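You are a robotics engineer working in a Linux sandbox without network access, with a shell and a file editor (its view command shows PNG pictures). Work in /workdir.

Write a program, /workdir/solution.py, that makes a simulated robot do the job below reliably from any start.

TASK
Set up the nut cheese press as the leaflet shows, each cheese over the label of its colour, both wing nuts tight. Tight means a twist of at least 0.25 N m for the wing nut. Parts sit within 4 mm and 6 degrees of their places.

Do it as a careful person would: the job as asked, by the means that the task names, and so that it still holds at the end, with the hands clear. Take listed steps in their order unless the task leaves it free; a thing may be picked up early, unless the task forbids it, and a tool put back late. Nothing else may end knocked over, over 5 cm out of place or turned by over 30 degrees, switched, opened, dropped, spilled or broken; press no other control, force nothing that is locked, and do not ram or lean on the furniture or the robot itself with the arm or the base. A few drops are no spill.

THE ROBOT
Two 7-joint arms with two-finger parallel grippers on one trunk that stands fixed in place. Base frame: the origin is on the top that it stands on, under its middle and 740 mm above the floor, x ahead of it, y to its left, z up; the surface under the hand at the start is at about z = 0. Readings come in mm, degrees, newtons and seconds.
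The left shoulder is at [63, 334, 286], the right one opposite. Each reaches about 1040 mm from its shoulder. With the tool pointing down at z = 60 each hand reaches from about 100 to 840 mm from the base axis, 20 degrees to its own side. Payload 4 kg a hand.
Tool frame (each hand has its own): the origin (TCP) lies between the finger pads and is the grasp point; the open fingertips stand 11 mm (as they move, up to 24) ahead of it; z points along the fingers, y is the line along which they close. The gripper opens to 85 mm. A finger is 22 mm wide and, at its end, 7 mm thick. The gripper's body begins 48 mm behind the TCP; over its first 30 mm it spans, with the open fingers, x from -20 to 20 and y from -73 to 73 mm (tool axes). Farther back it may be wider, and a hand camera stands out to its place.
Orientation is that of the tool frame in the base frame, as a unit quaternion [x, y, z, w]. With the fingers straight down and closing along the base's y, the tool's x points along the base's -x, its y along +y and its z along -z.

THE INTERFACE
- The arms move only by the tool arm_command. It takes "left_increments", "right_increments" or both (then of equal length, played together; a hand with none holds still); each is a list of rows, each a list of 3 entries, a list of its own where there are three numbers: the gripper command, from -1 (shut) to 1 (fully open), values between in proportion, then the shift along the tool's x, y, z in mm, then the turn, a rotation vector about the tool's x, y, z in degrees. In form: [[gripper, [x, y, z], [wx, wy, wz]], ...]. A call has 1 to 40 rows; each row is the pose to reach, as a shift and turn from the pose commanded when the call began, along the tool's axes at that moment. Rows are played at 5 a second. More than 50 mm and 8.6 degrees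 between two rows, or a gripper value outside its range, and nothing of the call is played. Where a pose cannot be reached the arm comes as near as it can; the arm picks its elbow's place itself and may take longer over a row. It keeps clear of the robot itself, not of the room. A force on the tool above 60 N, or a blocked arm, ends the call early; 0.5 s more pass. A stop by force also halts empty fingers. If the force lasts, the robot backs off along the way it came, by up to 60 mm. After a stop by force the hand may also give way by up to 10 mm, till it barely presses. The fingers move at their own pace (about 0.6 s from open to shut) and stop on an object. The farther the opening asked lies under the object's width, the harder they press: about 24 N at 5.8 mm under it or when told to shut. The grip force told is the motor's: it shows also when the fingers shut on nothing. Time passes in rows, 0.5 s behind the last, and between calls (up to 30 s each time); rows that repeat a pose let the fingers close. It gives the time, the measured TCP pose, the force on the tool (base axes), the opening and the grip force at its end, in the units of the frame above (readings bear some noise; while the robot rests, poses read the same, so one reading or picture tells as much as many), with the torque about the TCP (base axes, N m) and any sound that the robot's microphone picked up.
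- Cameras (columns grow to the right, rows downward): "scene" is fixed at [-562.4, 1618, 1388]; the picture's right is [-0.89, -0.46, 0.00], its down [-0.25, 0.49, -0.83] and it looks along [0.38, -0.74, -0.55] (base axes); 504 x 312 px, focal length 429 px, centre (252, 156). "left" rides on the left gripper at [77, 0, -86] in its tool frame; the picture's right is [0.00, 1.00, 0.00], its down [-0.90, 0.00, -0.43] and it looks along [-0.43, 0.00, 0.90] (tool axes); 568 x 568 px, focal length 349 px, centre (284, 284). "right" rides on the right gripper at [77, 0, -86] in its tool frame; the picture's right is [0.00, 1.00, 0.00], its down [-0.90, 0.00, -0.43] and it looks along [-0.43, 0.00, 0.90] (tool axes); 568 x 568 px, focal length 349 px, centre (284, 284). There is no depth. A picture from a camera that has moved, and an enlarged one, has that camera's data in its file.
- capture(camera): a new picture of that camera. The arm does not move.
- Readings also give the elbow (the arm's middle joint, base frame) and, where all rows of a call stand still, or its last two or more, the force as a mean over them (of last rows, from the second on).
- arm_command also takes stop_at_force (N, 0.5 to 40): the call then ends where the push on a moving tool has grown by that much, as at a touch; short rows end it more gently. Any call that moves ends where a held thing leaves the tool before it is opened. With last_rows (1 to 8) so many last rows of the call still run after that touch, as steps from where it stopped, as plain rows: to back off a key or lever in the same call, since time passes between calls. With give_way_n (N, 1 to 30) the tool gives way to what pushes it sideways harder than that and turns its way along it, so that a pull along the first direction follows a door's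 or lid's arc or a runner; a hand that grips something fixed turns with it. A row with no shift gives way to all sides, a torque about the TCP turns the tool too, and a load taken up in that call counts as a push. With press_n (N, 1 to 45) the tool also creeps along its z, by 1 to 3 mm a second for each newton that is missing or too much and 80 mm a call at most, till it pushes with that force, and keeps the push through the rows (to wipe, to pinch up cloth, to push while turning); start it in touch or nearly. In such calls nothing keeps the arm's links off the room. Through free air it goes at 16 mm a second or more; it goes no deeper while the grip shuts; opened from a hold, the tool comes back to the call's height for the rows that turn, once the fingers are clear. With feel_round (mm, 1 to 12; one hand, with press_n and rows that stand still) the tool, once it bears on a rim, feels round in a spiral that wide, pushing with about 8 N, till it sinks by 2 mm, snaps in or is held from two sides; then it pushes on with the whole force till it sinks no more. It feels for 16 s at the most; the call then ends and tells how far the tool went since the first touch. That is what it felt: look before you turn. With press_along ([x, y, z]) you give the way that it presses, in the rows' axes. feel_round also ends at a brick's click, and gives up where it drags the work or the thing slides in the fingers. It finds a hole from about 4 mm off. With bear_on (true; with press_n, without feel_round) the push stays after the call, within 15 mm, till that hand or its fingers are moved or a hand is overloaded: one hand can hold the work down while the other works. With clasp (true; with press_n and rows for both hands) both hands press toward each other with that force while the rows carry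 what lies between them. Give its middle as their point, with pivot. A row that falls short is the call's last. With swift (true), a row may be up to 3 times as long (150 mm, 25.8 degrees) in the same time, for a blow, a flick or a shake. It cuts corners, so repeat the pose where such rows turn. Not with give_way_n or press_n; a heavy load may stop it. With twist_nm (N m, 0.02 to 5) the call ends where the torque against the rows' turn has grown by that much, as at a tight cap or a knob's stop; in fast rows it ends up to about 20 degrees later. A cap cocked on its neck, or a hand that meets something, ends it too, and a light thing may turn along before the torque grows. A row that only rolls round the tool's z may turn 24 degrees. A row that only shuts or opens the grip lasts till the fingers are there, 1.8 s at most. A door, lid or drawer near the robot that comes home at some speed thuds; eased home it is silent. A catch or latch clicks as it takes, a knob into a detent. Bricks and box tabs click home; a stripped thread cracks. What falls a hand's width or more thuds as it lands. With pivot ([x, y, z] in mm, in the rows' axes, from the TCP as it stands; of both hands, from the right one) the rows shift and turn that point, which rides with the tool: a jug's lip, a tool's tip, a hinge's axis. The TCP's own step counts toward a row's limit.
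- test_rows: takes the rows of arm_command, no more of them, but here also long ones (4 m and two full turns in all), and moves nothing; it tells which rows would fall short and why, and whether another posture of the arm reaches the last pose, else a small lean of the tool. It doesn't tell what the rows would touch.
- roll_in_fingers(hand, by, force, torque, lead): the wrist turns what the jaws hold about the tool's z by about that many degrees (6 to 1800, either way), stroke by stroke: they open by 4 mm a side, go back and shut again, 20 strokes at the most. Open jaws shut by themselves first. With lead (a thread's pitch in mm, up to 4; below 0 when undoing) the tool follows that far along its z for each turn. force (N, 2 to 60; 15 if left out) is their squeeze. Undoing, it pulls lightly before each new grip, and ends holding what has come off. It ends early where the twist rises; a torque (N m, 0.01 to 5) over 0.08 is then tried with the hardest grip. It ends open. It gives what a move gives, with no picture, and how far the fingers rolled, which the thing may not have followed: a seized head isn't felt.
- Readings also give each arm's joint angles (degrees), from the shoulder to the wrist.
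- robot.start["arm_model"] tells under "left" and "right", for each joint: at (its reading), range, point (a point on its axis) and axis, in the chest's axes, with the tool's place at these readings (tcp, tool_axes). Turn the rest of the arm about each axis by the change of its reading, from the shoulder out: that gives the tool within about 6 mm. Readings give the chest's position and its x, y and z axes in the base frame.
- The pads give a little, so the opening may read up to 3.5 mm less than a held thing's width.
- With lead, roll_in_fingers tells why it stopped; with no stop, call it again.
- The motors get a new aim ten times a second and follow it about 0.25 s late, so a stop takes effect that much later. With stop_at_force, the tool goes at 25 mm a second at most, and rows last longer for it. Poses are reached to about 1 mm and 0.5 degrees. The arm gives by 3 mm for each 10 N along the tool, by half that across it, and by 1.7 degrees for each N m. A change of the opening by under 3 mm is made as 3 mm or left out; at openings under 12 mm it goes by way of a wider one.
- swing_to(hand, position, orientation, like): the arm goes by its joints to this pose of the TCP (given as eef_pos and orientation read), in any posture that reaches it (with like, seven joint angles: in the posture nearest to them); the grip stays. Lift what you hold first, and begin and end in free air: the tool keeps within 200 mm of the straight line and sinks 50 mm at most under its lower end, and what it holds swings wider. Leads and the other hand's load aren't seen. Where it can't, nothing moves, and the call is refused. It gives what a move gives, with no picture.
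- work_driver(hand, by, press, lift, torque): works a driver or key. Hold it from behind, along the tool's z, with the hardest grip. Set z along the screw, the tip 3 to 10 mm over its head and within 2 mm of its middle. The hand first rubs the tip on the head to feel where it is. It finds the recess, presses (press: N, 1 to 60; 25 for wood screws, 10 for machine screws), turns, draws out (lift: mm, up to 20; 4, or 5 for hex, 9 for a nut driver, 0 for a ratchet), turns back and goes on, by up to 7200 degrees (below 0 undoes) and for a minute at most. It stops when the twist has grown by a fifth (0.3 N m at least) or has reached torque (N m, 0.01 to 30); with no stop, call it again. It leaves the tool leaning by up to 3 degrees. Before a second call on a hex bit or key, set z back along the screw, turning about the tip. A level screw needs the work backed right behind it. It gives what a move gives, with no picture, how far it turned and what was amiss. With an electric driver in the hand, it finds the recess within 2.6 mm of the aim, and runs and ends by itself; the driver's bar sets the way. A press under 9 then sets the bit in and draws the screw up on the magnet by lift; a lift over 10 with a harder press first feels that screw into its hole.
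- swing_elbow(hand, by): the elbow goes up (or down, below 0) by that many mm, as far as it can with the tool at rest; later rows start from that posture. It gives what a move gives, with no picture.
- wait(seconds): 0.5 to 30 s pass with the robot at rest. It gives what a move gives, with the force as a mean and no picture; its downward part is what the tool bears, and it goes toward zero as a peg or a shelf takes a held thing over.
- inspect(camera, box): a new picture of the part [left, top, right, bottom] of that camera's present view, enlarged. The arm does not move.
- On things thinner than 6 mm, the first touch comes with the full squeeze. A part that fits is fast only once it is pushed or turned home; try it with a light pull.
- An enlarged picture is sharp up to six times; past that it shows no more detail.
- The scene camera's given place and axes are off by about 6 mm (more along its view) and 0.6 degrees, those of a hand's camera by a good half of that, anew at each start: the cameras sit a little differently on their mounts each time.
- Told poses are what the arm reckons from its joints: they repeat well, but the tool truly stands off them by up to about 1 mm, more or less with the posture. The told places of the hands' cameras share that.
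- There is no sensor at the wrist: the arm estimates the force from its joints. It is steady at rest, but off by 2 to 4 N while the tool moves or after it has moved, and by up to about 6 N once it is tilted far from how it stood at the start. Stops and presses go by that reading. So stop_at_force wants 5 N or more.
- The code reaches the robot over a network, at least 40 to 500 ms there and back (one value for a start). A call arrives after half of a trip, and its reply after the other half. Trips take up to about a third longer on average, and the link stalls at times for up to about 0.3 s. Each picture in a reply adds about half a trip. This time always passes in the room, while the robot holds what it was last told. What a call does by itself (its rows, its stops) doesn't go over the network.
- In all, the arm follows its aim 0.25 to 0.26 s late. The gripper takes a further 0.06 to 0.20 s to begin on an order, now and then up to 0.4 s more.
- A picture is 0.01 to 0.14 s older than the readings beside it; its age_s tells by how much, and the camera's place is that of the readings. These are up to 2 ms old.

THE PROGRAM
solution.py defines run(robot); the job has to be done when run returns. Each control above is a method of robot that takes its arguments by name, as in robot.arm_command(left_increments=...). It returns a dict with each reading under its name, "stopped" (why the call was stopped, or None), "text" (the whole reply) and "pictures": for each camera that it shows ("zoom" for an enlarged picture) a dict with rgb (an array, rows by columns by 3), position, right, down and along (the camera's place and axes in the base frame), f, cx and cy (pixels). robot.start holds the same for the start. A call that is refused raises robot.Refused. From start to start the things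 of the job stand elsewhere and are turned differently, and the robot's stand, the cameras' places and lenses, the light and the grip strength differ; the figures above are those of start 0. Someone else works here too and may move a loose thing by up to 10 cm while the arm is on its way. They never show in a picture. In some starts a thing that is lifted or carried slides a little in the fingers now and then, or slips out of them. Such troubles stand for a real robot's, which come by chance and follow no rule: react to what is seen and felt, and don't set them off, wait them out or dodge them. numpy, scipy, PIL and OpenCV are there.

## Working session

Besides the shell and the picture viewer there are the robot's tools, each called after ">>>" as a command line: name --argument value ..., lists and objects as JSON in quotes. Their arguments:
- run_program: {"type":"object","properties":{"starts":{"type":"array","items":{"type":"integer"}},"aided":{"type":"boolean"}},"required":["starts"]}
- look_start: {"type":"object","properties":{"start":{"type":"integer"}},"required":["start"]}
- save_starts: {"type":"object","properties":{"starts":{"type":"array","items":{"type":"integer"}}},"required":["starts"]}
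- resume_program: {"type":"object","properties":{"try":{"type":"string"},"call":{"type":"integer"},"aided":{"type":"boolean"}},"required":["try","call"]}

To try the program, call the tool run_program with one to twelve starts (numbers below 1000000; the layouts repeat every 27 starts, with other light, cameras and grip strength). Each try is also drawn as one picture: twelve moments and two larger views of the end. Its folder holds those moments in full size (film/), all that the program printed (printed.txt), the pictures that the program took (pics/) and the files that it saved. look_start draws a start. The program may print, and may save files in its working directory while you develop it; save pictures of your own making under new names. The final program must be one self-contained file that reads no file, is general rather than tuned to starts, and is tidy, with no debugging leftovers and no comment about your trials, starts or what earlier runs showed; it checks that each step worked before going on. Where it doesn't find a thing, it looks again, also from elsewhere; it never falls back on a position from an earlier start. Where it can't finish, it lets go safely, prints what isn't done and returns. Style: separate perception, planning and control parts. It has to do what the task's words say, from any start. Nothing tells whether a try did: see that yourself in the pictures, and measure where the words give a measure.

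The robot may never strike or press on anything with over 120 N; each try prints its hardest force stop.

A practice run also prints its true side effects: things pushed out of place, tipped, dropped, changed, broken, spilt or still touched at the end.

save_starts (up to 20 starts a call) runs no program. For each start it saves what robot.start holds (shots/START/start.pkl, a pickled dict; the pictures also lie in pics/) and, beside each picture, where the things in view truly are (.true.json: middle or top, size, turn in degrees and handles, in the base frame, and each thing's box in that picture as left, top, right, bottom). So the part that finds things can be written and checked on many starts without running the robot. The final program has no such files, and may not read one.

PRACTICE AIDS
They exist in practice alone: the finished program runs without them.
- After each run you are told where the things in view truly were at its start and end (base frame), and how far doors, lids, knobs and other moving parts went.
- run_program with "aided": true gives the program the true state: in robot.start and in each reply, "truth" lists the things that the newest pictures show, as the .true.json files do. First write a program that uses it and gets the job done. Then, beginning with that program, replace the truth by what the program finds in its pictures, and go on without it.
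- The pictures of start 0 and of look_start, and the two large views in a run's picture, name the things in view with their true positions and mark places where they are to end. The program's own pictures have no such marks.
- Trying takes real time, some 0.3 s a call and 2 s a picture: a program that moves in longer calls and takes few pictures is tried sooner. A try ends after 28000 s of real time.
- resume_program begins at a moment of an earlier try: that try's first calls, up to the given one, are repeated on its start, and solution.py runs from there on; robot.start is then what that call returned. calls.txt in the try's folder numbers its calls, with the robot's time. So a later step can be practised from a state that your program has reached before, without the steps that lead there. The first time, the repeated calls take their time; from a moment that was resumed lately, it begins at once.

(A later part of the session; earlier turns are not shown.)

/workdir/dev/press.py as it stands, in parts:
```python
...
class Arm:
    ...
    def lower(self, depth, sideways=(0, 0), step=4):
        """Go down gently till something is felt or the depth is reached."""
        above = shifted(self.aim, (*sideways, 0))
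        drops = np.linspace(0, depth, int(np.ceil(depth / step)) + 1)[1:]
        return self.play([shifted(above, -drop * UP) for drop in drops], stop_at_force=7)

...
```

```bash
cd /workdir; cut -c1-215 runs/009_start3/log.txt | sed -n '1,400p' | sed 's/stop_at_force//; s/the force on the tool changed.*/FORCE/' | awk '/=====/{n++} n<=2 || n>=10'
```

```text
#1    l t=1.5 n=4 [450.1 -10.  281.    0.1  -0.1  10.1] e [0.1 0.  1. ] [-0.1  0.1  0.1] w 85.20 0.10 F [-0.3 -1.9  1.1] Tz -0.05 sw -3 q7 146 
#3    l t=4.2 n=9 [269.6 -19.9 199.8  -0.1   0.1  -9.9] e [-0.4  0.1 -0.2] [ 0.1  0.1 -0.1] w 85.20 0.20 F [ 1.5 -0.4  0.1] Tz 0.12 sw -1 q7 110 
#5    l t=8.2 n=16 [410.4 280.1 264.8  90.    0.2  -0. ] e [ 0.4  0.1 -0.2] [ 0.2 -0.   0. ] w 85.20 0.10 F [-0.5 -2.6 -0.2] Tz 0.05 sw -6 q7 89 
#7    l t=11.9 n=14 [385.3 290.  200.2 170.1  -0.1   0.2] e [0.3 0.  0.2] [-0.1  0.2  0.1] w 85.20 0.00 F [-0.9 -1.5  0. ] Tz 0.21 sw -10 q7 16 
#9    l t=15.5 n=14 [350.3 279.8 134.7 250.    0.2   0.3] e [ 0.3 -0.2 -0.3] [0.2 0.3 0. ] w 85.20 0.00 F [-0.1 -1.6 -0.6] Tz 0.04 sw -18 q7 -51 
#10 elbow -13.71
#11 mount [ 2.06 -1.1  -7.98] [-0.05  0.34 -0.32] (0.85 0.81 0.87 0.86 0.88 0.82)
#11 tray 0.83 [369.89 279.35   0.  ] 0.17
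#11 find drip pan 0.79 [454.38 279.71   4.  ] [ 0.   0.  90.1]
#11 find slab 0.74 [345.28 -20.89   0.  ] [ 0.    0.   90.23]
#11 find drain plate 0.85 [364.68 279.57   4.  ] [0. 0. 0.]
#11 find drain plate 0.84 [364.78 194.6    4.  ] [0. 0. 0.]
#11 find drain plate 0.81 [364.36 364.65   4.  ] [0. 0. 0.]
#11 find mould 0.86 [277.42 279.46   4.  ] [0. 0. 0.]
#11 find mould 0.88 [277.25 364.52   4.  ] [0. 0. 0.]
#11 find mould 0.84 [277.67 194.34   4.  ] [0. 0. 0.]
#12    r t=23.5 n=11 [ 419.9 -339.8  265.2   69.9   -0.2   -0.1] e [-0.1  0.2  0.2] [-0.2 -0.1 -0.1] w 85.20 0.00 F [-1.  -1.4  2.6] Tz 0.10 sw 3 q7 -104 
#14    r t=27.1 n=14 [ 419.8 -360.   264.6  170.2   -0.1    0. ] e [-0.2  0.  -0.4] [-0.1  0.   0.2] w 85.20 0.00 F [1.  0.2 1.7] Tz 0.11 sw 1 q7 -3 
#16    r t=31.4 n=17 [ 380.  -330.2  194.9  270.2   -0.     0.2] e [ 0.  -0.2 -0.1] [-0.   0.2  0.2] w 85.20 0.00 F [0.8 1.3 1. ] Tz 0.08 sw -2 q7 90 
#18    r t=34.9 n=13 [ 339.6 -319.9  134.8  200.1    0.1    0. ] e [-0.4  0.1 -0.2] [0.1 0.  0.1] w 85.20 0.10 F [-0.9  1.3  1.7] Tz 0.22 sw -0 q7 20 
#19 mount [-2.49  2.21 -2.65] [-0.01  0.1   0.14] (0.78 0.73 0.76 0.74 0.78 0.76)
#19 tray 0.76 [ 366.97 -335.57    0.  ] 178.37
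#19 find bar 0.89 [ 483.35 -410.82   15.03] [  1.58  -2.09 100.79]
#19 find plunger 0.78 [ 341.8  -419.57    4.  ] [0. 0. 0.]
#19 find plunger 0.74 [ 344.42 -334.62    4.  ] [0. 0. 0.]
#19 find plunger 0.76 [ 346.98 -249.65    4.  ] [0. 0. 0.]
#19 find cheese 0.78 [ 266.81 -332.28    4.  ] [0. 0. 0.]
#19 find cheese 0.76 [ 269.37 -247.47    4.  ] [0. 0. 0.]
#19 find cheese 0.73 [ 264.18 -417.1     4.  ] [0. 0. 0.]
#19 find spring 0.78 [ 416.23 -286.5     4.  ] [0. 0. 0.]
#19 find spring 0.71 [475.05 -81.27   0.  ] [0. 0. 0.]
#19 find wing nut 0.59 [ 411.83 -428.51    4.  ] [ 0.    0.   88.64]
#19 find wing nut 0.58 [ 413.97 -354.54    4.  ] [ 0.    0.   88.73]
#19 find wing nut 0.06 [243.2   21.59   0.  ] [ 0.    0.   75.98]
#19 labels [[-0.13  0.39] [ 0.04  0.16] [ 0.45  0.35]] ([0.47 0.65] [-0.13  0.46] [0.03 0.13])
#19 ===== drip pan
#19 grasp drip pan 1.30 [454.38 278.19  29.63 270.1    6.     0.01]
#20    l t=44.7 n=5 [454.8 278.6 136.8 270.2   6.    0.3] e [ 0.42  0.41 -0.11] [-0.   0.3  0.1] w 85.20 0.10 F [ 0.4 -0.5  0.2] Tz 0.09 sw -25 q7 -75 
#21 elbow -0.33
#22 follow drip pan 0.82 [454.77 279.89   4.  ] [0.4  0.18 0.  ]
#23    l t=48.4 n=2 [455.  278.2  55.5 270.    5.9   0.2] e [ 0.54 -0.06  0.06] [-0.1  0.3 -0.2] w 85.20 0.10 F [-1.  -0.4  0.1] Tz 0.10 sw -1 q7 -106 
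#24    l t=50.2 n=6 [454.5 278.7  29.3 270.    5.9   0.2] e [ 0.26  0.27 -0.27] [-0.1  0.3 -0.2] w 85.20 0.10 F [-0.6 -1.9 -0.1] Tz 0.03 sw -1 q7 -107 
#25    l t=52.0 n=1 [454.8 278.8  29.6 270.1   6.    0. ] e [0.56 0.37 0.03] [-0.   0.  -0.1] w 76.00 27.80 F [ 0.3  0.3 -0.6] Tz 0.14 sw -1 q7 -108 
#26    l t=56.4 n=18 [345.  -22.2  60.9 270.1   6.    0. ] e [-0.28 -0.22  0.1 ] [ 0.   0.  -0.1] w 76.00 27.60 F [-1.  -1.2 -1.5] Tz 0.07 sw 3 q7 -150 
#27 held drip pan 0.70 [0.2  0.23 0.53] [0.04 0.27 0.  ]
#27 follow slab 0.90 [344.74 -20.44   0.  ] [-0.54  0.45  0.  ]
#28    l t=57.9 n=1 [344.9 -21.7  52.9 270.1   6.    0. ] e [-0.35 -0.18 -0.27] [ 0.   0.  -0.2] w 76.00 28.00 F [-1.2 -2.4 -1.9] Tz 0.14 sw 3 q7 -150 
#28 entry [ 0.07 -0.04 -8.83] 0.06
#29    l t=59.3 n=4 [345.4 -21.2  44.6 270.1   6.    0. ] e [0.08 0.36 2.27] [ 0.   0.  -0.2] w 76.00 28.10 F [-1.5 -0.2  4.3] Tz 0.24 sw 3 q7 -150 
#29 seat drip pan [-0.43 -0.54 -0.53] [-1.5 -0.2  4.3]
#30    l t=61.3 n=4 [345.4 -21.5  98.2 270.1   5.9   0.1] e [ 0.  -0.3 -1.4] [-0.1  0.1 -0.2] w 85.20 0.10 F [-1.  -1.4 -0.2] Tz 0.05 sw 3 q7 -148 
#31 check drip pan 0.78 [ 0.67  0.26 -0.03] 0.62
#31 ===== drain plate
#31 grasp drain plate 23.84 [364.78 194.6   34.97 240.    -0.     0.  ]
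#32    l t=64.7 n=9 [365.2 194.   93.9 240.   -0.1  -0.1] e [ 0.42 -0.6  -1.07] [-0.1 -0.1  0. ] w 56.40 0.00 F [ 0.5 -2.8 -0.3] Tz -0.03 sw 6 q7 -93 
#33 follow drain plate 0.75 [364.56 194.41   4.  ] [-0.22 -0.19  0.  ]
#34    l t=65.8 n=1 [364.5 194.6  60.9 240.1   0.1  -0.1] e [ 0.37 -0.41 -1.14] [ 0.1 -0.1  0.1] w 56.40 0.10 F [-0.8 -1.4 -0.5] Tz 0.06 sw 6 q7 -94 
#35    l t=67.6 n=6 [364.  194.8  35.7 240.    0.1  -0.1] e [-0.19 -0.01 -0.41] [ 0.1 -0.1  0. ] w 56.40 0.00 F [-1.5 -1.9  0.2] Tz 0.15 sw 5 q7 -95 
#36    l t=69.4 n=1 [364.4 194.5  35.4 240.    0.   -0.3] e [ 0.21 -0.31 -0.71] [ 0.  -0.3  0. ] w 44.40 27.60 F [-0.3 -0.5  1.3] Tz 0.01 sw 5 q7 -95 
#37    l t=74.7 n=22 [344.7 -86.3  69.1 135.2  -0.3   0.1] e [-0.3  -0.42 -0.9 ] [-0.1  0.1  0.1] w 43.20 24.80 F [-1.2 -1.1  0.5] Tz -0.03 sw 26 q7 -36 
#38 elbow 4.46
#39 held drain plate 0.61 [-0.32  0.35 -0.35] [-1.55  0.82 -0.01]
#39 follow drip pan 0.70 [344.76 -20.4   19.  ] [0.02 0.04 0.  ]
#40    l t=78.9 n=1 [345.9 -85.3  63.1 135.3  -0.2   0.2] e [-0.27  0.4  -1.05] [0.1 0.1 0.2] w 43.20 24.30 F [-1.2 -2.2 -0.4] Tz 0.14 sw 4 q7 -14 
#40 entry [-0.39 -0.8  -8.05] 15.58
#41    l t=80.3 n=4 [345.6 -86.6  55.4 135.2  -0.2   0.1] e [-0.18 -0.1   1.29] [0.  0.  0.1] w 43.20 24.70 F [-0.3  0.5  3.4] Tz 0.11 sw 4 q7 -14 
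#41 seat drain plate [-0.15  0.52 -0.35] [-0.3  0.5  3.4]
#42    l t=82.3 n=4 [345.5 -86.3 108.7 135.2  -0.3   0.1] e [-0.1  0.3 -1.7] [-0.1  0.1  0.1] w 49.90 0.10 F [ 0.5 -1.8 -1.3] Tz 0.19 sw 5 q7 -14 
#43 check drain plate 0.72 [-0.27 -0.74  1.11] 2.55
#131 ===== cheese
#131 grasp cheese 3.16 [ 270.11 -328.98   40.73  225.     -8.49    8.49]
#132    r t=238.5 n=13 [ 270.1 -328.9   99.2  225.    -8.4    8.3] e [-0.01  0.08 -1.53] [ 0.1 -0.2  0. ] w 58.00 0.00 F [ 0.7 -0.6  4.1] Tz 0.14 sw -0 q7 26 
#133 follow cheese 0.79 [ 266.83 -332.3     4.  ] [ 0.02 -0.03  0.  ]
#134    r t=239.6 n=1 [ 270.2 -328.1   66.5  225.    -8.4    8.3] e [ 0.07  0.91 -0.23] [ 0.1 -0.2  0.1] w 58.00 0.00 F [-0.3 -2.   3.8] Tz 0.32 sw 0 q7 24 
#135    r t=241.4 n=6 [ 270.5 -329.8   40.9  225.    -8.4    8.2] e [ 0.45  0.11 -0.06] [ 0.1 -0.3  0.1] w 58.00 0.00 F [-0.3 -0.4  2.8] Tz 0.23 sw 1 q7 22 
#136    r t=242.7 n=1 [ 270.5 -329.8   41.   225.    -8.4    8.2] e [0.45 0.11 0.04] [ 0.1 -0.3  0.1] w 43.90 4.30 F [-0.4 -0.5  2.8] Tz 0.24 sw 1 q7 22 
#137    r t=246.7 n=16 [346.6  47.8 129.8 270.2 -11.7  -0.2] e [ 0.22 -0.07  1.5 ] [ 0. -0. -0.] w 43.90 3.60 F [-0.9  0.8  0.1] Tz 0.18 sw -14 q7 20 
#138 held cheese 0.59 [-0.06 -0.47 -1.41] [ 0.49 -0.3  -0.03]
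#138 follow mould 0.67 [345.72  44.1   31.3 ] [-0.73  0.6   0.  ]
#139    r t=248.4 n=1 [344.9  49.  122.  270.2 -11.6  -0.1] e [-0.45  0.19 -0.71] [ 0.1  0.1 -0. ] w 43.90 3.70 F [-0.6  0.9  0.8] Tz 0.16 sw -13 q7 20 
#139 entry [  0.5   -0.24 -46.28] 45.04
#140    r t=250.2 n=6 [345.7  48.8 107.1 270.2 -11.6  -0.1] e [-0.15  0.23 -0.33] [ 0.1  0.1 -0. ] w 43.90 3.90 F [-1.4  1.5  2.5] Tz 0.28 sw -13 q7 19 
#140 seat cheese [ -0.3   -0.04 -31.38] [-1.4  1.5  2.5]
#141    r t=251.8 n=4 [345.4  48.9 162.6 270.2 -11.4  -0.1] e [-0.45  0.33  0.17] [ 0.3  0.1 -0. ] w 50.40 0.00 F [ 0.5  0.4 -0.6] Tz 0.07 sw -13 q7 21 
#142 check cheese 0.75 [ 1.14  0.97 -0.84] 1.63
#142 ===== plunger
#142 grasp plunger 0.31 [ 346.98 -249.65   50.73  255.     -0.      0.  ]
#143    r t=256.0 n=12 [ 346.8 -248.9  109.6  255.     0.3   -0. ] e [-0.18  0.75 -1.13] [ 0.3 -0.   0. ] w 36.40 0.00 F [0.1 0.3 2.7] Tz 0.12 sw -4 q7 54 
#144 follow plunger 0.77 [ 347.04 -249.79    4.  ] [ 0.07 -0.14  0.  ]
#145    r t=257.2 n=1 [ 346.6 -250.2   76.7  255.     0.2   -0. ] e [-0.44 -0.41 -0.03] [ 0.2 -0.   0.1] w 36.40 0.00 F [0.9 0.6 3.6] Tz 0.17 sw -4 q7 53 
#146    r t=259.1 n=6 [ 347.6 -250.1   50.6  255.     0.2   -0. ] e [ 0.11 -0.72 -0.17] [ 0.2 -0.   0.1] w 36.40 0.10 F [1.  1.1 2.9] Tz 0.25 sw -4 q7 52 
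#147    r t=260.3 n=1 [ 348.1 -249.7   50.8  255.     0.2   -0. ] e [ 0.61 -0.32  0.03] [ 0.2 -0.   0.1] w 21.60 27.80 F [0.5 0.7 1.9] Tz 0.14 sw -4 q7 52 
#148    r t=263.7 n=13 [346.3 -87.  138.6 255.    0.2  -0. ] e [-0.01 -0.45  0.5 ] [ 0.  -0.  -0.2] w 21.60 27.90 F [-1.6 -1.   0.8] Tz 0.20 sw -8 q7 26 
#149 held plunger 0.55 [ 0.82  1.66 -1.72] [ 2.5  -0.75 -0.  ]
#149 follow mould 0.72 [347.42 -87.5   31.3 ] [ 1.21 -0.61  0.  ]
#150    r t=265.4 n=1 [348.  -87.9 140.9 255.   -2.2   0.5] e [ 0.67 -1.2   1.06] [ 0.1 -0.3 -0.2] w 21.60 27.80 F [-0.7  0.7  0.2] Tz 0.09 sw -8 q7 24 
#151 held plunger 0.58 [-0.26 -1.15 -2.76] [ 1.06 -0.22 -0.  ]
#151 follow mould 0.69 [347.44 -87.57  31.3 ] [ 0.02 -0.07  0.  ]
#152    r t=267.2 n=1 [346.9 -85.1 134.8 255.   -2.2   0.5] e [-0.46  0.63 -0.8 ] [ 0.1 -0.3 -0.2] w 21.60 28.10 F [-0.6 -0.6  2.3] Tz 0.28 sw -8 q7 24 
#152 entry [  0.46  -0.63 -22.2 ] -89.78
#153    r t=269.6 n=9 [347.3 -86.  111.6 255.   -2.2   0.5] e [-0.53  0.35  0.2 ] [ 0.1 -0.3 -0.2] w 21.60 27.70 F [ 0.6 -0.2  5.3] Tz 0.17 sw -8 q7 23 
#153 seat plunger [0.06 0.27 1.  ] [ 0.6 -0.2  5.3]
#154    r t=271.3 n=4 [346.9 -86.1 165.8 255.   -2.1   0.3] e [-0.93  0.25 -0.6 ] [ 0.3 -0.5 -0.2] w 32.40 0.10 F [-0.7  0.9 -0.3] Tz -0.09 sw -8 q7 25 
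#155 check plunger 0.72 [ 0.25 -0.1  -0.99] 0.43
#155 ===== plunger
#155 grasp plunger 0.01 [ 344.42 -334.62   50.73  255.     -0.      0.  ]
#156    r t=275.2 n=12 [ 343.3 -334.1  109.7  255.     0.1    0.1] e [-1.12  0.52 -1.03] [0.1 0.1 0. ] w 36.40 0.00 F [ 0.1 -0.9  2.1] Tz 0.14 sw -2 q7 75 
#157 follow plunger 0.78 [ 344.68 -334.56    4.  ] [0.26 0.06 0.  ]
#158    r t=276.4 n=1 [ 345.2 -334.2   76.6  255.     0.1    0.1] e [ 0.52  0.36 -0.13] [0.1 0.1 0.1] w 36.40 0.00 F [-0.5 -0.1  1.6] Tz 0.14 sw -2 q7 74 
#159    r t=278.2 n=6 [ 344.9 -335.    50.4  255.     0.1    0.1] e [ 0.73 -0.08 -0.47] [0.1 0.1 0.1] w 36.40 0.10 F [-1.6 -0.5  1.5] Tz 0.17 sw -2 q7 74 
#160    r t=279.4 n=1 [ 344.8 -335.    50.6  255.     0.1    0.1] e [ 0.63 -0.08 -0.27] [0.1 0.1 0.1] w 21.60 27.60 F [-1.7 -0.6  2.2] Tz 0.16 sw -2 q7 74 
#161    r t=283.2 n=15 [347.6 -23.1 138.2 255.    0.1   0.1] e [ 0.47 -0.64  0.3 ] [ 0.   0.  -0.2] w 21.60 27.80 F [-0.8  1.   1.7] Tz 0.11 sw -8 q7 21 
#162 held plunger 0.43 [ 1.01  3.37 -0.97] [ 0.24 -0.06 -0.  ]
#162 follow mould 0.72 [346.32 -21.79  31.3 ] [-0.87  0.28  0.  ]
#163    r t=284.9 n=1 [345.3 -24.3 132.2 255.2   0.1   0.1] e [0.53 0.61 0.63] [ 0.  -0.  -0.1] w 21.60 28.10 F [0.2 1.3 1.7] Tz 0.25 sw -8 q7 21 
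#163 entry [ -0.05  -1.25 -23.33] -89.94
#164    r t=287.1 n=9 [345.  -25.4 116.5 255.    0.1   0.1] e [ 0.27  0.76 10.27] [ 0.   0.  -0.2] w 21.60 27.50 F [-0.4  0.9  2.8] Tz 0.11 sw -8 q7 20  stopped in row 8 (right hand): the force on the t
#164 seat plunger [ 0.24 -0.15 -7.63] [-0.4  0.9  2.8]
#165    r t=288.1 n=1 [345.6 -26.3 139.  255.    0.1   0.1] e [ 0.29 -0.94  0.12] [ 0.2 -0.1 -0.2] w 21.60 27.80 F [0.3 0.9 0.9] Tz -0.03 sw -8 q7 21 
#166 held plunger 0.50 [ 0.18 -0.95 -1.78] [-0.31  0.09  0.  ]
#166 follow mould 0.67 [346.63 -21.99  31.3 ] [ 0.31 -0.2   0.  ]
#167    r t=289.9 n=1 [344.8 -24.5 133.9 255.    0.1   0.1] e [-0.29 -0.63  0.37] [ 0.2 -0.1 -0.2] w 21.60 28.40 F [-0.2 -0.3  2.7] Tz 0.08 sw -8 q7 20 
#167 entry [  0.58  -0.32 -23.25] -89.78
#168    r t=292.3 n=9 [345.7 -25.1 116.5 255.2   0.1   0.1] e [ 0.03 -0.91  8.22] [ 0.2 -0.1 -0.1] w 21.60 28.00 F [-0.2 -1.5  3.1] Tz 0.20 sw -8 q7 20  stopped in row 9 (right hand): the force on the t
#168 seat plunger [-0.31  0.28 -5.85] [-0.2 -1.5  3.1]
#169    r t=309.5 n=2 [349.1 -25.  115.9 254.4   0.3  -0. ] e [ 3.4  0.1 -0.6] [ 0.5 -0.2 -0.9] w 21.60 27.40 F [-1.8  2.4  7.6] Tz 0.17 sw -8 q7 19 press_n press_along feel_round the right tool went since the first
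#169 felt 5.27
#170    r t=310.5 n=1 [344.3 -27.3 137.5 255.5   0.4  -0.1] e [-1.07 -2.42 -3.14] [ 0.2 -0.2  0.2] w 21.60 27.50 F [1.8 1.6 0.3] Tz -0.05 sw -8 q7 20 
#171 held plunger 0.53 [ 0.07 -0.45 -0.92] [ 0.46 -0.07 -0.  ]
#171 follow mould 0.67 [346.43 -22.86  31.3 ] [-0.2  -0.87  0.  ]
#172    r t=312.3 n=1 [345.1 -25.3 134.8 255.3   0.3  -0. ] e [0.15 0.21 0.25] [ 0.2 -0.1  0. ] w 21.60 28.20 F [ 0.8 -0.1  2.6] Tz 0.12 sw -8 q7 20 
#172 entry [ -0.08  -0.14 -23.24] 89.97
#173    r t=314.8 n=9 [345.4 -24.9 116.2 255.3   0.3  -0. ] e [0.53 0.76 6.89] [ 0.2 -0.1  0. ] w 21.60 27.70 F [1.4 1.1 4. ] Tz 0.22 sw -8 q7 20  stopped in row 9 (right hand): the force on the tool ch
#173 seat plunger [-0.38 -0.54 -4.64] [1.4 1.1 4. ]
#174    r t=332.0 n=2 [348.5 -24.9 116.  254.2   0.8  -0.1] e [ 3.1  0.  -0.2] [ 0.6 -0.1 -1.1] w 21.60 26.90 F [-3.4  1.4  9. ] Tz -0.01 sw -8 q7 19 press_n press_along feel_round the right tool went since the firs
#174 felt 4.47
#174 real 948 s
```

```bash
cd /workdir; for s in 0 9 10 15; do echo "--- $s"; tail -14 runs/009_start$s/log.txt | cut -c1-200; done; grep find runs/009_start5/log.txt
```

```text
--- 0
#92 entry [ -0.11  -0.69 -10.72] -74.70
#93    l t=189.8 n=5 [393.4  36.7  80.  111.9  11.1   4.4] e [ 0.06 -0.51  1.64] [ 0.1  0.1 -0.3] w 53.20 23.70 F [0.5 0.1 3.5] Tz 0.29 sw 14 q7 8 stop_at_force
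#93 seat mould [0.24 0.69 0.38] [0.5 0.1 3.5]
#94    l t=191.7 n=4 [393.6  36.7 134.1 112.   11.1   4.3] e [ 0.2  0.  -0.9] [ 0.   0.  -0.2] w 60.00 0.10 F [0.8 0.5 0.1] Tz 0.03 sw 14 q7 10 
#95 check mould 0.81 [-0.01 -0.84 -0.51] 0.10
#96    l t=195.8 n=12 [420.5 331.  228.3 112.2   0.2   0. ] e [ 0.5  1.  -1.7] [0.2 0.  0. ] w 60.00 0.10 F [-1.2 -0.9 -0.5] Tz 0.08 sw 5 q7 64 
#96 ===== cheese
#96 grasp cheese 1.25 [ 272.82 -233.17   39.96  210.     -3.      5.2 ]
#97    r t=198.2 n=5 [ 271.8 -233.3   99.9  210.1   -3.2    5.3] e [-1.02 -0.13 -0.06] [-0.2  0.1  0.1] w 58.00 0.10 F [ 2.   0.5 -0.6] Tz 0.03 sw -3 q7 1 
#98 follow cheese 0.78 [ 270.44 -234.45    4.  ] [-0.35 -0.11  0.  ]
#99    r t=200.0 n=1 [ 273.1 -233.5   65.5  209.9   -3.1    5.3] e [-0.4  -0.35 -0.52] [-0.1  0.1  0. ] w 58.00 0.10 F [ 0.   1.3 -1.4] Tz -0.03 sw -3 q7 -0 
#100    r t=202.1 n=6 [ 272.2 -233.2   40.1  210.1   -3.2    5.2] e [-0.67 -0.27 -0.38] [-0.2  0.   0.2] w 58.00 0.00 F [ 0.9  2.2 -1.9] Tz 0.16 sw -3 q7 -1 stop_at_force
#101    r t=204.2 n=1 [ 272.6 -233.1   39.7  210.1   -3.2    5.2] e [-0.27 -0.17 -0.78] [-0.2  0.   0.2] w 42.00 0.10 F [ 1.   1.8 -2.5] Tz 0.06 sw -3 q7 -1  stopped in row 1 (right hand): the held th
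#101 real 472 s
--- 9
#87 entry [ -0.18  -0.5  -11.45] -89.78
#88    l t=152.7 n=5 [352.8 -20.   79.5 119.2  10.7   5.8] e [-0.09  0.01  1.09] [ 0.1 -0.2 -0.2] w 52.80 34.80 F [-0.2  0.5  3.5] Tz 0.14 sw 8 q7 2 stop_at_force
#88 seat mould [0.22 0.4  0.75] [-0.2  0.5  3.5]
#89    l t=154.7 n=4 [352.6 -19.4 133.4 119.2  10.6   5.8] e [-0.29  0.61 -0.01] [-0.  -0.2 -0.2] w 60.70 0.00 F [-0.1 -1.5 -1.1] Tz -0.03 sw 8 q7 3 
#90 check mould 0.78 [-0.27 -0.69 -0.68] 0.50
#90 ===== mould
#90 grasp mould 3.62 [259.09 356.38  52.48 165.     3.11  11.59]
#91    l t=158.6 n=13 [259.3 357.1 112.5 165.    3.2  11.6] e [0.21 0.72 0.02] [ 0.  0. -0.] w 65.50 0.20 F [1.9 0.5 1.4] Tz 0.00 sw -2 q7 17 
#92 follow mould 0.87 [255.75 357.36   4.  ] [ 0.81 -0.13  0.  ]
#93    l t=159.6 n=1 [259.3 356.   77.5 165.    3.3  11.6] e [-0.39  0.47 -0.96] [ 0.2  0.  -0.1] w 65.50 0.20 F [-0.3 -0.4 -0.9] Tz 0.02 sw -2 q7 17 
#94    l t=161.4 n=6 [260.4 356.   53.2 164.9   3.3  11.5] e [ 0.11  0.22 -0.25] [ 0.1 -0.1 -0.2] w 65.50 0.10 F [-0.9  0.1 -0.5] Tz 0.09 sw -3 q7 18 stop_at_force
#95    l t=163.1 n=1 [260.2 356.   53.2 164.9   3.3  11.5] e [-0.09  0.22 -0.25] [ 0.1 -0.1 -0.2] w 52.10 34.60 F [-0.5  0.  -0.4] Tz 0.08 sw -3 q7 18 
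#96    l t=165.2 n=17 [264.2 280.5 149.2 156.3   4.7  10.5] e [-89.4  234.35  50.7 ] [-0.4 -0.3 36.8] w 0.00 18.50 F [ 0.7 -0.1 -1.4] Tz 0.01 sw 1 q7 7  stopped in row 7 (left hand): the held thing le
#96 real 392 s
--- 10
#117 entry [ -0.75  -0.74 -47.99] 74.91
#118    r t=250.8 n=6 [375.3 -99.3 104.6 225.6  -4.3   4.1] e [-0.55 -0.26 -0.31] [0.1 0.1 0.1] w 42.80 1.10 F [-0.4  0.5 -0.7] Tz 0.04 sw -13 q7 -6 stop_at_force
#118 seat cheese [  0.62   0.29 -30.7 ] [-0.4  0.5 -0.7]
#119    r t=252.6 n=4 [374.8 -99.8 159.9 225.6  -4.2   4. ] e [-1.05 -0.76 -0.01] [ 0.2 -0.1  0.1] w 50.40 0.10 F [-0.3  0.6 -2.8] Tz -0.05 sw -12 q7 -4 
#120 check cheese 0.74 [ 0.77  0.69 -0.72] 1.25
#120 ===== cheese
#120 grasp cheese 1.82 [ 272.94 -402.71   40.73  225.     -8.49    8.49]
#121    r t=257.4 n=14 [ 273.6 -402.2   99.7  225.4   -8.5    8.5] e [ 0.66  0.51 -1.03] [0.  0.1 0.4] w 58.30 0.00 F [-0.2 -0.6 -0.3] Tz 0.13 sw -4 q7 32 
#122 follow cheese 0.89 [ 269.71 -405.71    4.  ] [0.07 0.3  0.  ]
#123    r t=259.2 n=1 [ 272.7 -402.    66.6  224.8   -8.3    8.5] e [-0.31  0.41 -0.13] [0.2 0.  0.2] w 58.30 0.10 F [-0.8 -0.9 -0.2] Tz 0.05 sw -4 q7 25 
#124    r t=261.2 n=6 [ 273.4 -402.7   40.7  224.8   -8.3    8.5] e [ 0.08  0.12 -0.16] [0.2 0.  0.2] w 58.30 0.00 F [-0.6 -0.5 -0.5] Tz 0.14 sw -2 q7 21 stop_at_force
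#125    r t=263.8 n=1 [ 273.5 -403.    41.3  224.8   -8.5    8.4] e [ 0.18 -0.18  0.44] [ 0.1 -0.   0.3] w 44.10 7.20 F [-0.5 -0.3 -0.5] Tz 0.12 sw -2 q7 21  stopped in row 1 (right hand): the held th
#126    r t=265.1 n=16 [ 273.9 -402.2   77.   224.8   -8.6    8.1] e [-102.22 -369.47  -51.6 ] [-0.1 -0.3 -0.7] w 42.00 0.10 F [-1.6 -0.6 -2.3] Tz 0.07 sw -4 q7 27  stopped in row 2 (right hand): the 
#126 real 641 s
--- 15
#31 seat drip pan [-0.53  0.95 -2.47] [-1.2  0.5 -2.1]
#32    l t=82.6 n=2 [345.6 -20.8  45.3 269.7   6.7   0.4] e [ 0.5  3.4 -2.8] [ 0.5  0.4 -0.5] w 76.00 41.90 F [ 0.3  0.3 -0.9] Tz 0.40 sw -13 q7 -130 press_n press_along feel_round the left tool went 
#32 felt -0.31
#33    l t=84.5 n=4 [346.1 -21.5 100.5 269.7   6.6   0.2] e [ 0.5 -0.7  0.2] [ 0.3  0.2 -0.6] w 85.20 0.00 F [-0.1  1.  -0.6] Tz 0.08 sw -13 q7 -131 
#34 check drip pan 0.76 [ 1.02  2.19 -0.31] 0.38
#34 ===== drain plate
#34 grasp drain plate 23.84 [365.24 195.13  34.97 240.    -0.     0.  ]
#35    l t=88.7 n=9 [367.6 194.8  96.4 239.5   0.3   0.2] e [ 2.36 -0.33  1.43] [ 0.3  0.2 -0.5] w 56.40 0.00 F [-1.5  1.  -1.5] Tz 0.31 sw -5 q7 -72 
#36 follow drain plate 0.75 [365.25 195.3    4.  ] [0.02 0.17 0.  ]
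#37    l t=90.4 n=1 [365.3 195.4  61.2 240.    0.7   0.1] e [0.05 0.1  0.23] [ 0.7  0.1 -0.5] w 56.40 0.10 F [ 0.7 -0.3 -1.9] Tz 0.16 sw -5 q7 -71 
#38    l t=92.5 n=6 [365.3 195.5  34.6 240.    0.7   0.1] e [ 0.09  0.3  -0.14] [ 0.7  0.1 -0.5] w 56.40 0.00 F [-0.1 -0.3  1.2] Tz 0.37 sw -5 q7 -69 stop_at_force
#39    l t=94.2 n=1 [365.1 195.   34.7 240.    0.3   0. ] e [-0.11 -0.2  -0.04] [ 0.3  0.  -0.5] w 44.50 41.60 F [ 0.4 -0.5 -0.2] Tz 0.19 sw -4 q7 -69 
#40    l t=99.0 n=22 [347.7 -74.5 148.6 138.3   0.3  -0.2] e [ 2.69 12.75 79.3 ] [0.3 0.  3.3] w 0.00 31.80 F [-1.   1.1  0.4] Tz 0.17 sw 8 q7 -19  stopped in row 19 (left hand): the held thing left t
#40 real 230 s
#10 find drip pan 0.75 [432.02 289.66   4.  ] [ 0.    0.   93.12]
#10 find slab 0.42 [354.62 -22.16   0.  ] [ 0.    0.   86.08]
```

```bash
cd /workdir; for s in 0 9 10 15; do grep -h "left the tool" runs/009_start$s/log.txt | sed 's/.*stopped/stopped/'; done; sed -n '/=====/,$p' runs/009_start15/log.txt | cut -c1-330 | sed -n '8,24p'; grep -h "held\|=====" runs/009_start{0,9,10}/log.txt | grep -v "left the"; ls runs/009_start15/film
```

```text
stopped in row 1 (right hand): the held thing left the tool; the commanded pose is now the measured one
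stopped in row 7 (left hand): the held thing left the tool; the commanded pose is now the measured one
stopped in row 1 (right hand): the held thing left the tool; the commanded pose is now the measured one
stopped in row 2 (right hand): the held thing left the tool; the commanded pose is now the measured one
stopped in row 19 (left hand): the held thing left the tool; the commanded pose is now the measured one
#24    l t=60.2 n=18 [345.7 -21.6  61.4 270.1   6.    0. ] e [ 0.56 -0.08 -0.5 ] [0.1 0.1 0. ] w 76.00 41.70 F [-0.4 -1.7 -2.7] Tz 0.11 sw -12 q7 -131 
#25 held drip pan 0.70 [ 0.16 -0.19  0.68] [-0.1   0.34 -0.01]
#25 follow slab 0.89 [345.44 -21.53   0.  ] [ 0.27 -1.47  0.  ]
#26    l t=62.9 n=1 [345.3 -23.   54.3 270.    6.2  -0. ] e [ 0.61  0.1  -0.42] [ 0.2  0.1 -0.1] w 76.00 41.30 F [-1.4 -0.4 -3.5] Tz 0.26 sw -12 q7 -131 
#26 entry [-0.05 -0.26 -9.29] 0.13
#27    l t=64.8 n=4 [345.1 -22.3  47.8 270.1   5.3   0. ] e [0.45 1.06 4.37] [-0.6  0.1 -0. ] w 76.00 41.40 F [-0.1 -0.9 -2.4] Tz 0.18 sw -12 q7 -130 stop_at_force stopped in row 4 (left hand): the force on the tool changed by as much as was asked; the commanded pose now lies on the row's line, as far along as the tool got
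#27 seat drip pan [ 0.15 -0.59 -2.77] [-0.1 -0.9 -2.4]
#28    l t=66.0 n=1 [344.5 -24.1  61.4 270.    6.2   0.1] e [-0.76 -0.8   0.19] [-0.   0.1 -0.1] w 76.00 41.20 F [ 0.9  0.3 -4.1] Tz 0.21 sw -12 q7 -131 
#29 held drip pan 0.71 [-0.28 -0.52 -0.61] [-0.11  0.74 -0.01]
#29 follow slab 0.91 [345.27 -21.95   0.  ] [-0.16 -0.42  0.  ]
#30    l t=67.8 n=1 [345.2 -23.4  54.7 270.2   6.2   0.1] e [-0.18 -0.76  0.07] [-0.   0.1 -0.1] w 76.00 41.10 F [ 0.4  1.7 -1.3] Tz 0.20 sw -12 q7 -131 
#30 entry [-0.59 -0.04 -9.08] -0.05
#31    l t=69.6 n=4 [345.1 -24.2  48.1 270.1   5.8   0. ] e [ 0.31 -1.52  4.54] [-0.4 -0.  -0.2] w 76.00 41.50 F [-1.2  0.5 -2.1] Tz 0.23 sw -12 q7 -131 stop_at_force stopped in row 4 (left hand): the force on the tool changed by as much as was asked; the commanded pose now lies on the row's line, as far along as the tool got
#31 seat drip pan [-0.53  0.95 -2.47] [-1.2  0.5 -2.1]
#32    l t=82.6 n=2 [345.6 -20.8  45.3 269.7   6.7   0.4] e [ 0.5  3.4 -2.8] [ 0.5  0.4 -0.5] w 76.00 41.90 F [ 0.3  0.3 -0.9] Tz 0.40 sw -13 q7 -130 press_n press_along feel_round the left tool went since the first touch: [0.8, 2.9, -2.6] stopped in row 2 (left hand): it sank and bears again, or is held from two sides; the comm
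#32 felt -0.31
#33    l t=84.5 n=4 [346.1 -21.5 100.5 269.7   6.6   0.2] e [ 0.5 -0.7  0.2] [ 0.3  0.2 -0.6] w 85.20 0.00 F [-0.1  1.  -0.6] Tz 0.08 sw -13 q7 -131 
#18 ===== drip pan
#25 held drip pan 0.72 [ 0.21  0.13 -0.29] [0.03 0.03 0.  ]
#29 ===== drain plate
#36 held drain plate 0.62 [-0.65 -0.45  0.04] [-1.31  1.26 -0.  ]
#40 ===== drain plate
#47 held drain plate 0.65 [-0.56 -0.02  0.24] [-0.99  1.72  0.  ]
#51 ===== drain plate
#58 held drain plate 0.62 [-0.8  -0.18 -0.29] [-0.47  0.79 -0.  ]
#62 ===== mould
#69 held mould 0.68 [-0.47 -0.22 -0.15] [-0.21  0.21 -0.  ]
#73 ===== mould
#80 held mould 0.76 [-0.33 -0.3  -0.74] [ 0.02  0.12 -0.02]
#84 ===== mould
#91 held mould 0.73 [-0.04  0.39  0.01] [ 0.22  0.15 -0.01]
#96 ===== cheese
#18 ===== drip pan
#25 held drip pan 0.68 [-0.42  0.42  0.04] [-0.05  0.31 -0.01]
#29 ===== drain plate
#36 held drain plate 0.66 [-0.92 -0.04  0.1 ] [-1.86  0.99  0.  ]
#40 ===== drain plate
#47 held drain plate 0.64 [-1.41  0.01 -0.42] [-1.07  0.97  0.  ]
#51 ===== drain plate
#58 held drain plate 0.64 [-1.42  0.28 -0.26] [-0.67  0.58 -0.  ]
#62 ===== mould
#75 held mould 0.77 [ 0.25 -0.   -0.45] [0.33 0.16 0.  ]
#79 ===== mould
#86 held mould 0.70 [0.07 0.32 0.04] [0.19 0.18 0.01]
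#90 ===== mould
#18 ===== drip pan
#26 held drip pan 0.67 [-0.35 -0.25 -0.3 ] [-0.15  0.35 -0.01]
#30 ===== drain plate
#37 held drain plate 0.64 [-0.14 -0.43 -0.08] [-0.91  0.58 -0.  ]
#41 held drain plate 0.63 [-0.7  -0.2   0.49] [-3.09  1.74 -0.01]
#44 held drain plate 0.64 [ 0.43  0.17 -0.47] [ 1.08 -0.55  0.01]
#49 held drain plate 0.65 [ 0.2  -0.14  0.16] [-0.48  0.33  0.  ]
#53 ===== drain plate
#60 held drain plate 0.65 [ 0.55  0.79 -0.42] [ 1.12 -1.23  0.  ]
#64 ===== drain plate
#71 held drain plate 0.66 [ 0.67  0.3  -0.17] [ 1.28 -1.17 -0.  ]
#75 ===== mould
#82 held mould 0.80 [-0.3   0.44 -0.42] [-0.01 -0.14  0.01]
#86 ===== mould
#93 held mould 0.76 [-0.67  0.24  0.14] [ 0.06 -0.14  0.01]
#97 ===== mould
#104 held mould 0.72 [-0.54 -0.33  0.25] [ 0.16  0.07 -0.01]
#109 ===== cheese
#116 held cheese 0.62 [-0.71 -0.57 -0.5 ] [-0.11 -0.01  0.01]
#120 ===== cheese
00_0s.png
01_5s.png
02_14s.png
03_26s.png
04_35s.png
05_50s.png
06_61s.png
07_66s.png
08_83s.png
09_89s.png
10_94s.png
11_99s.png
```

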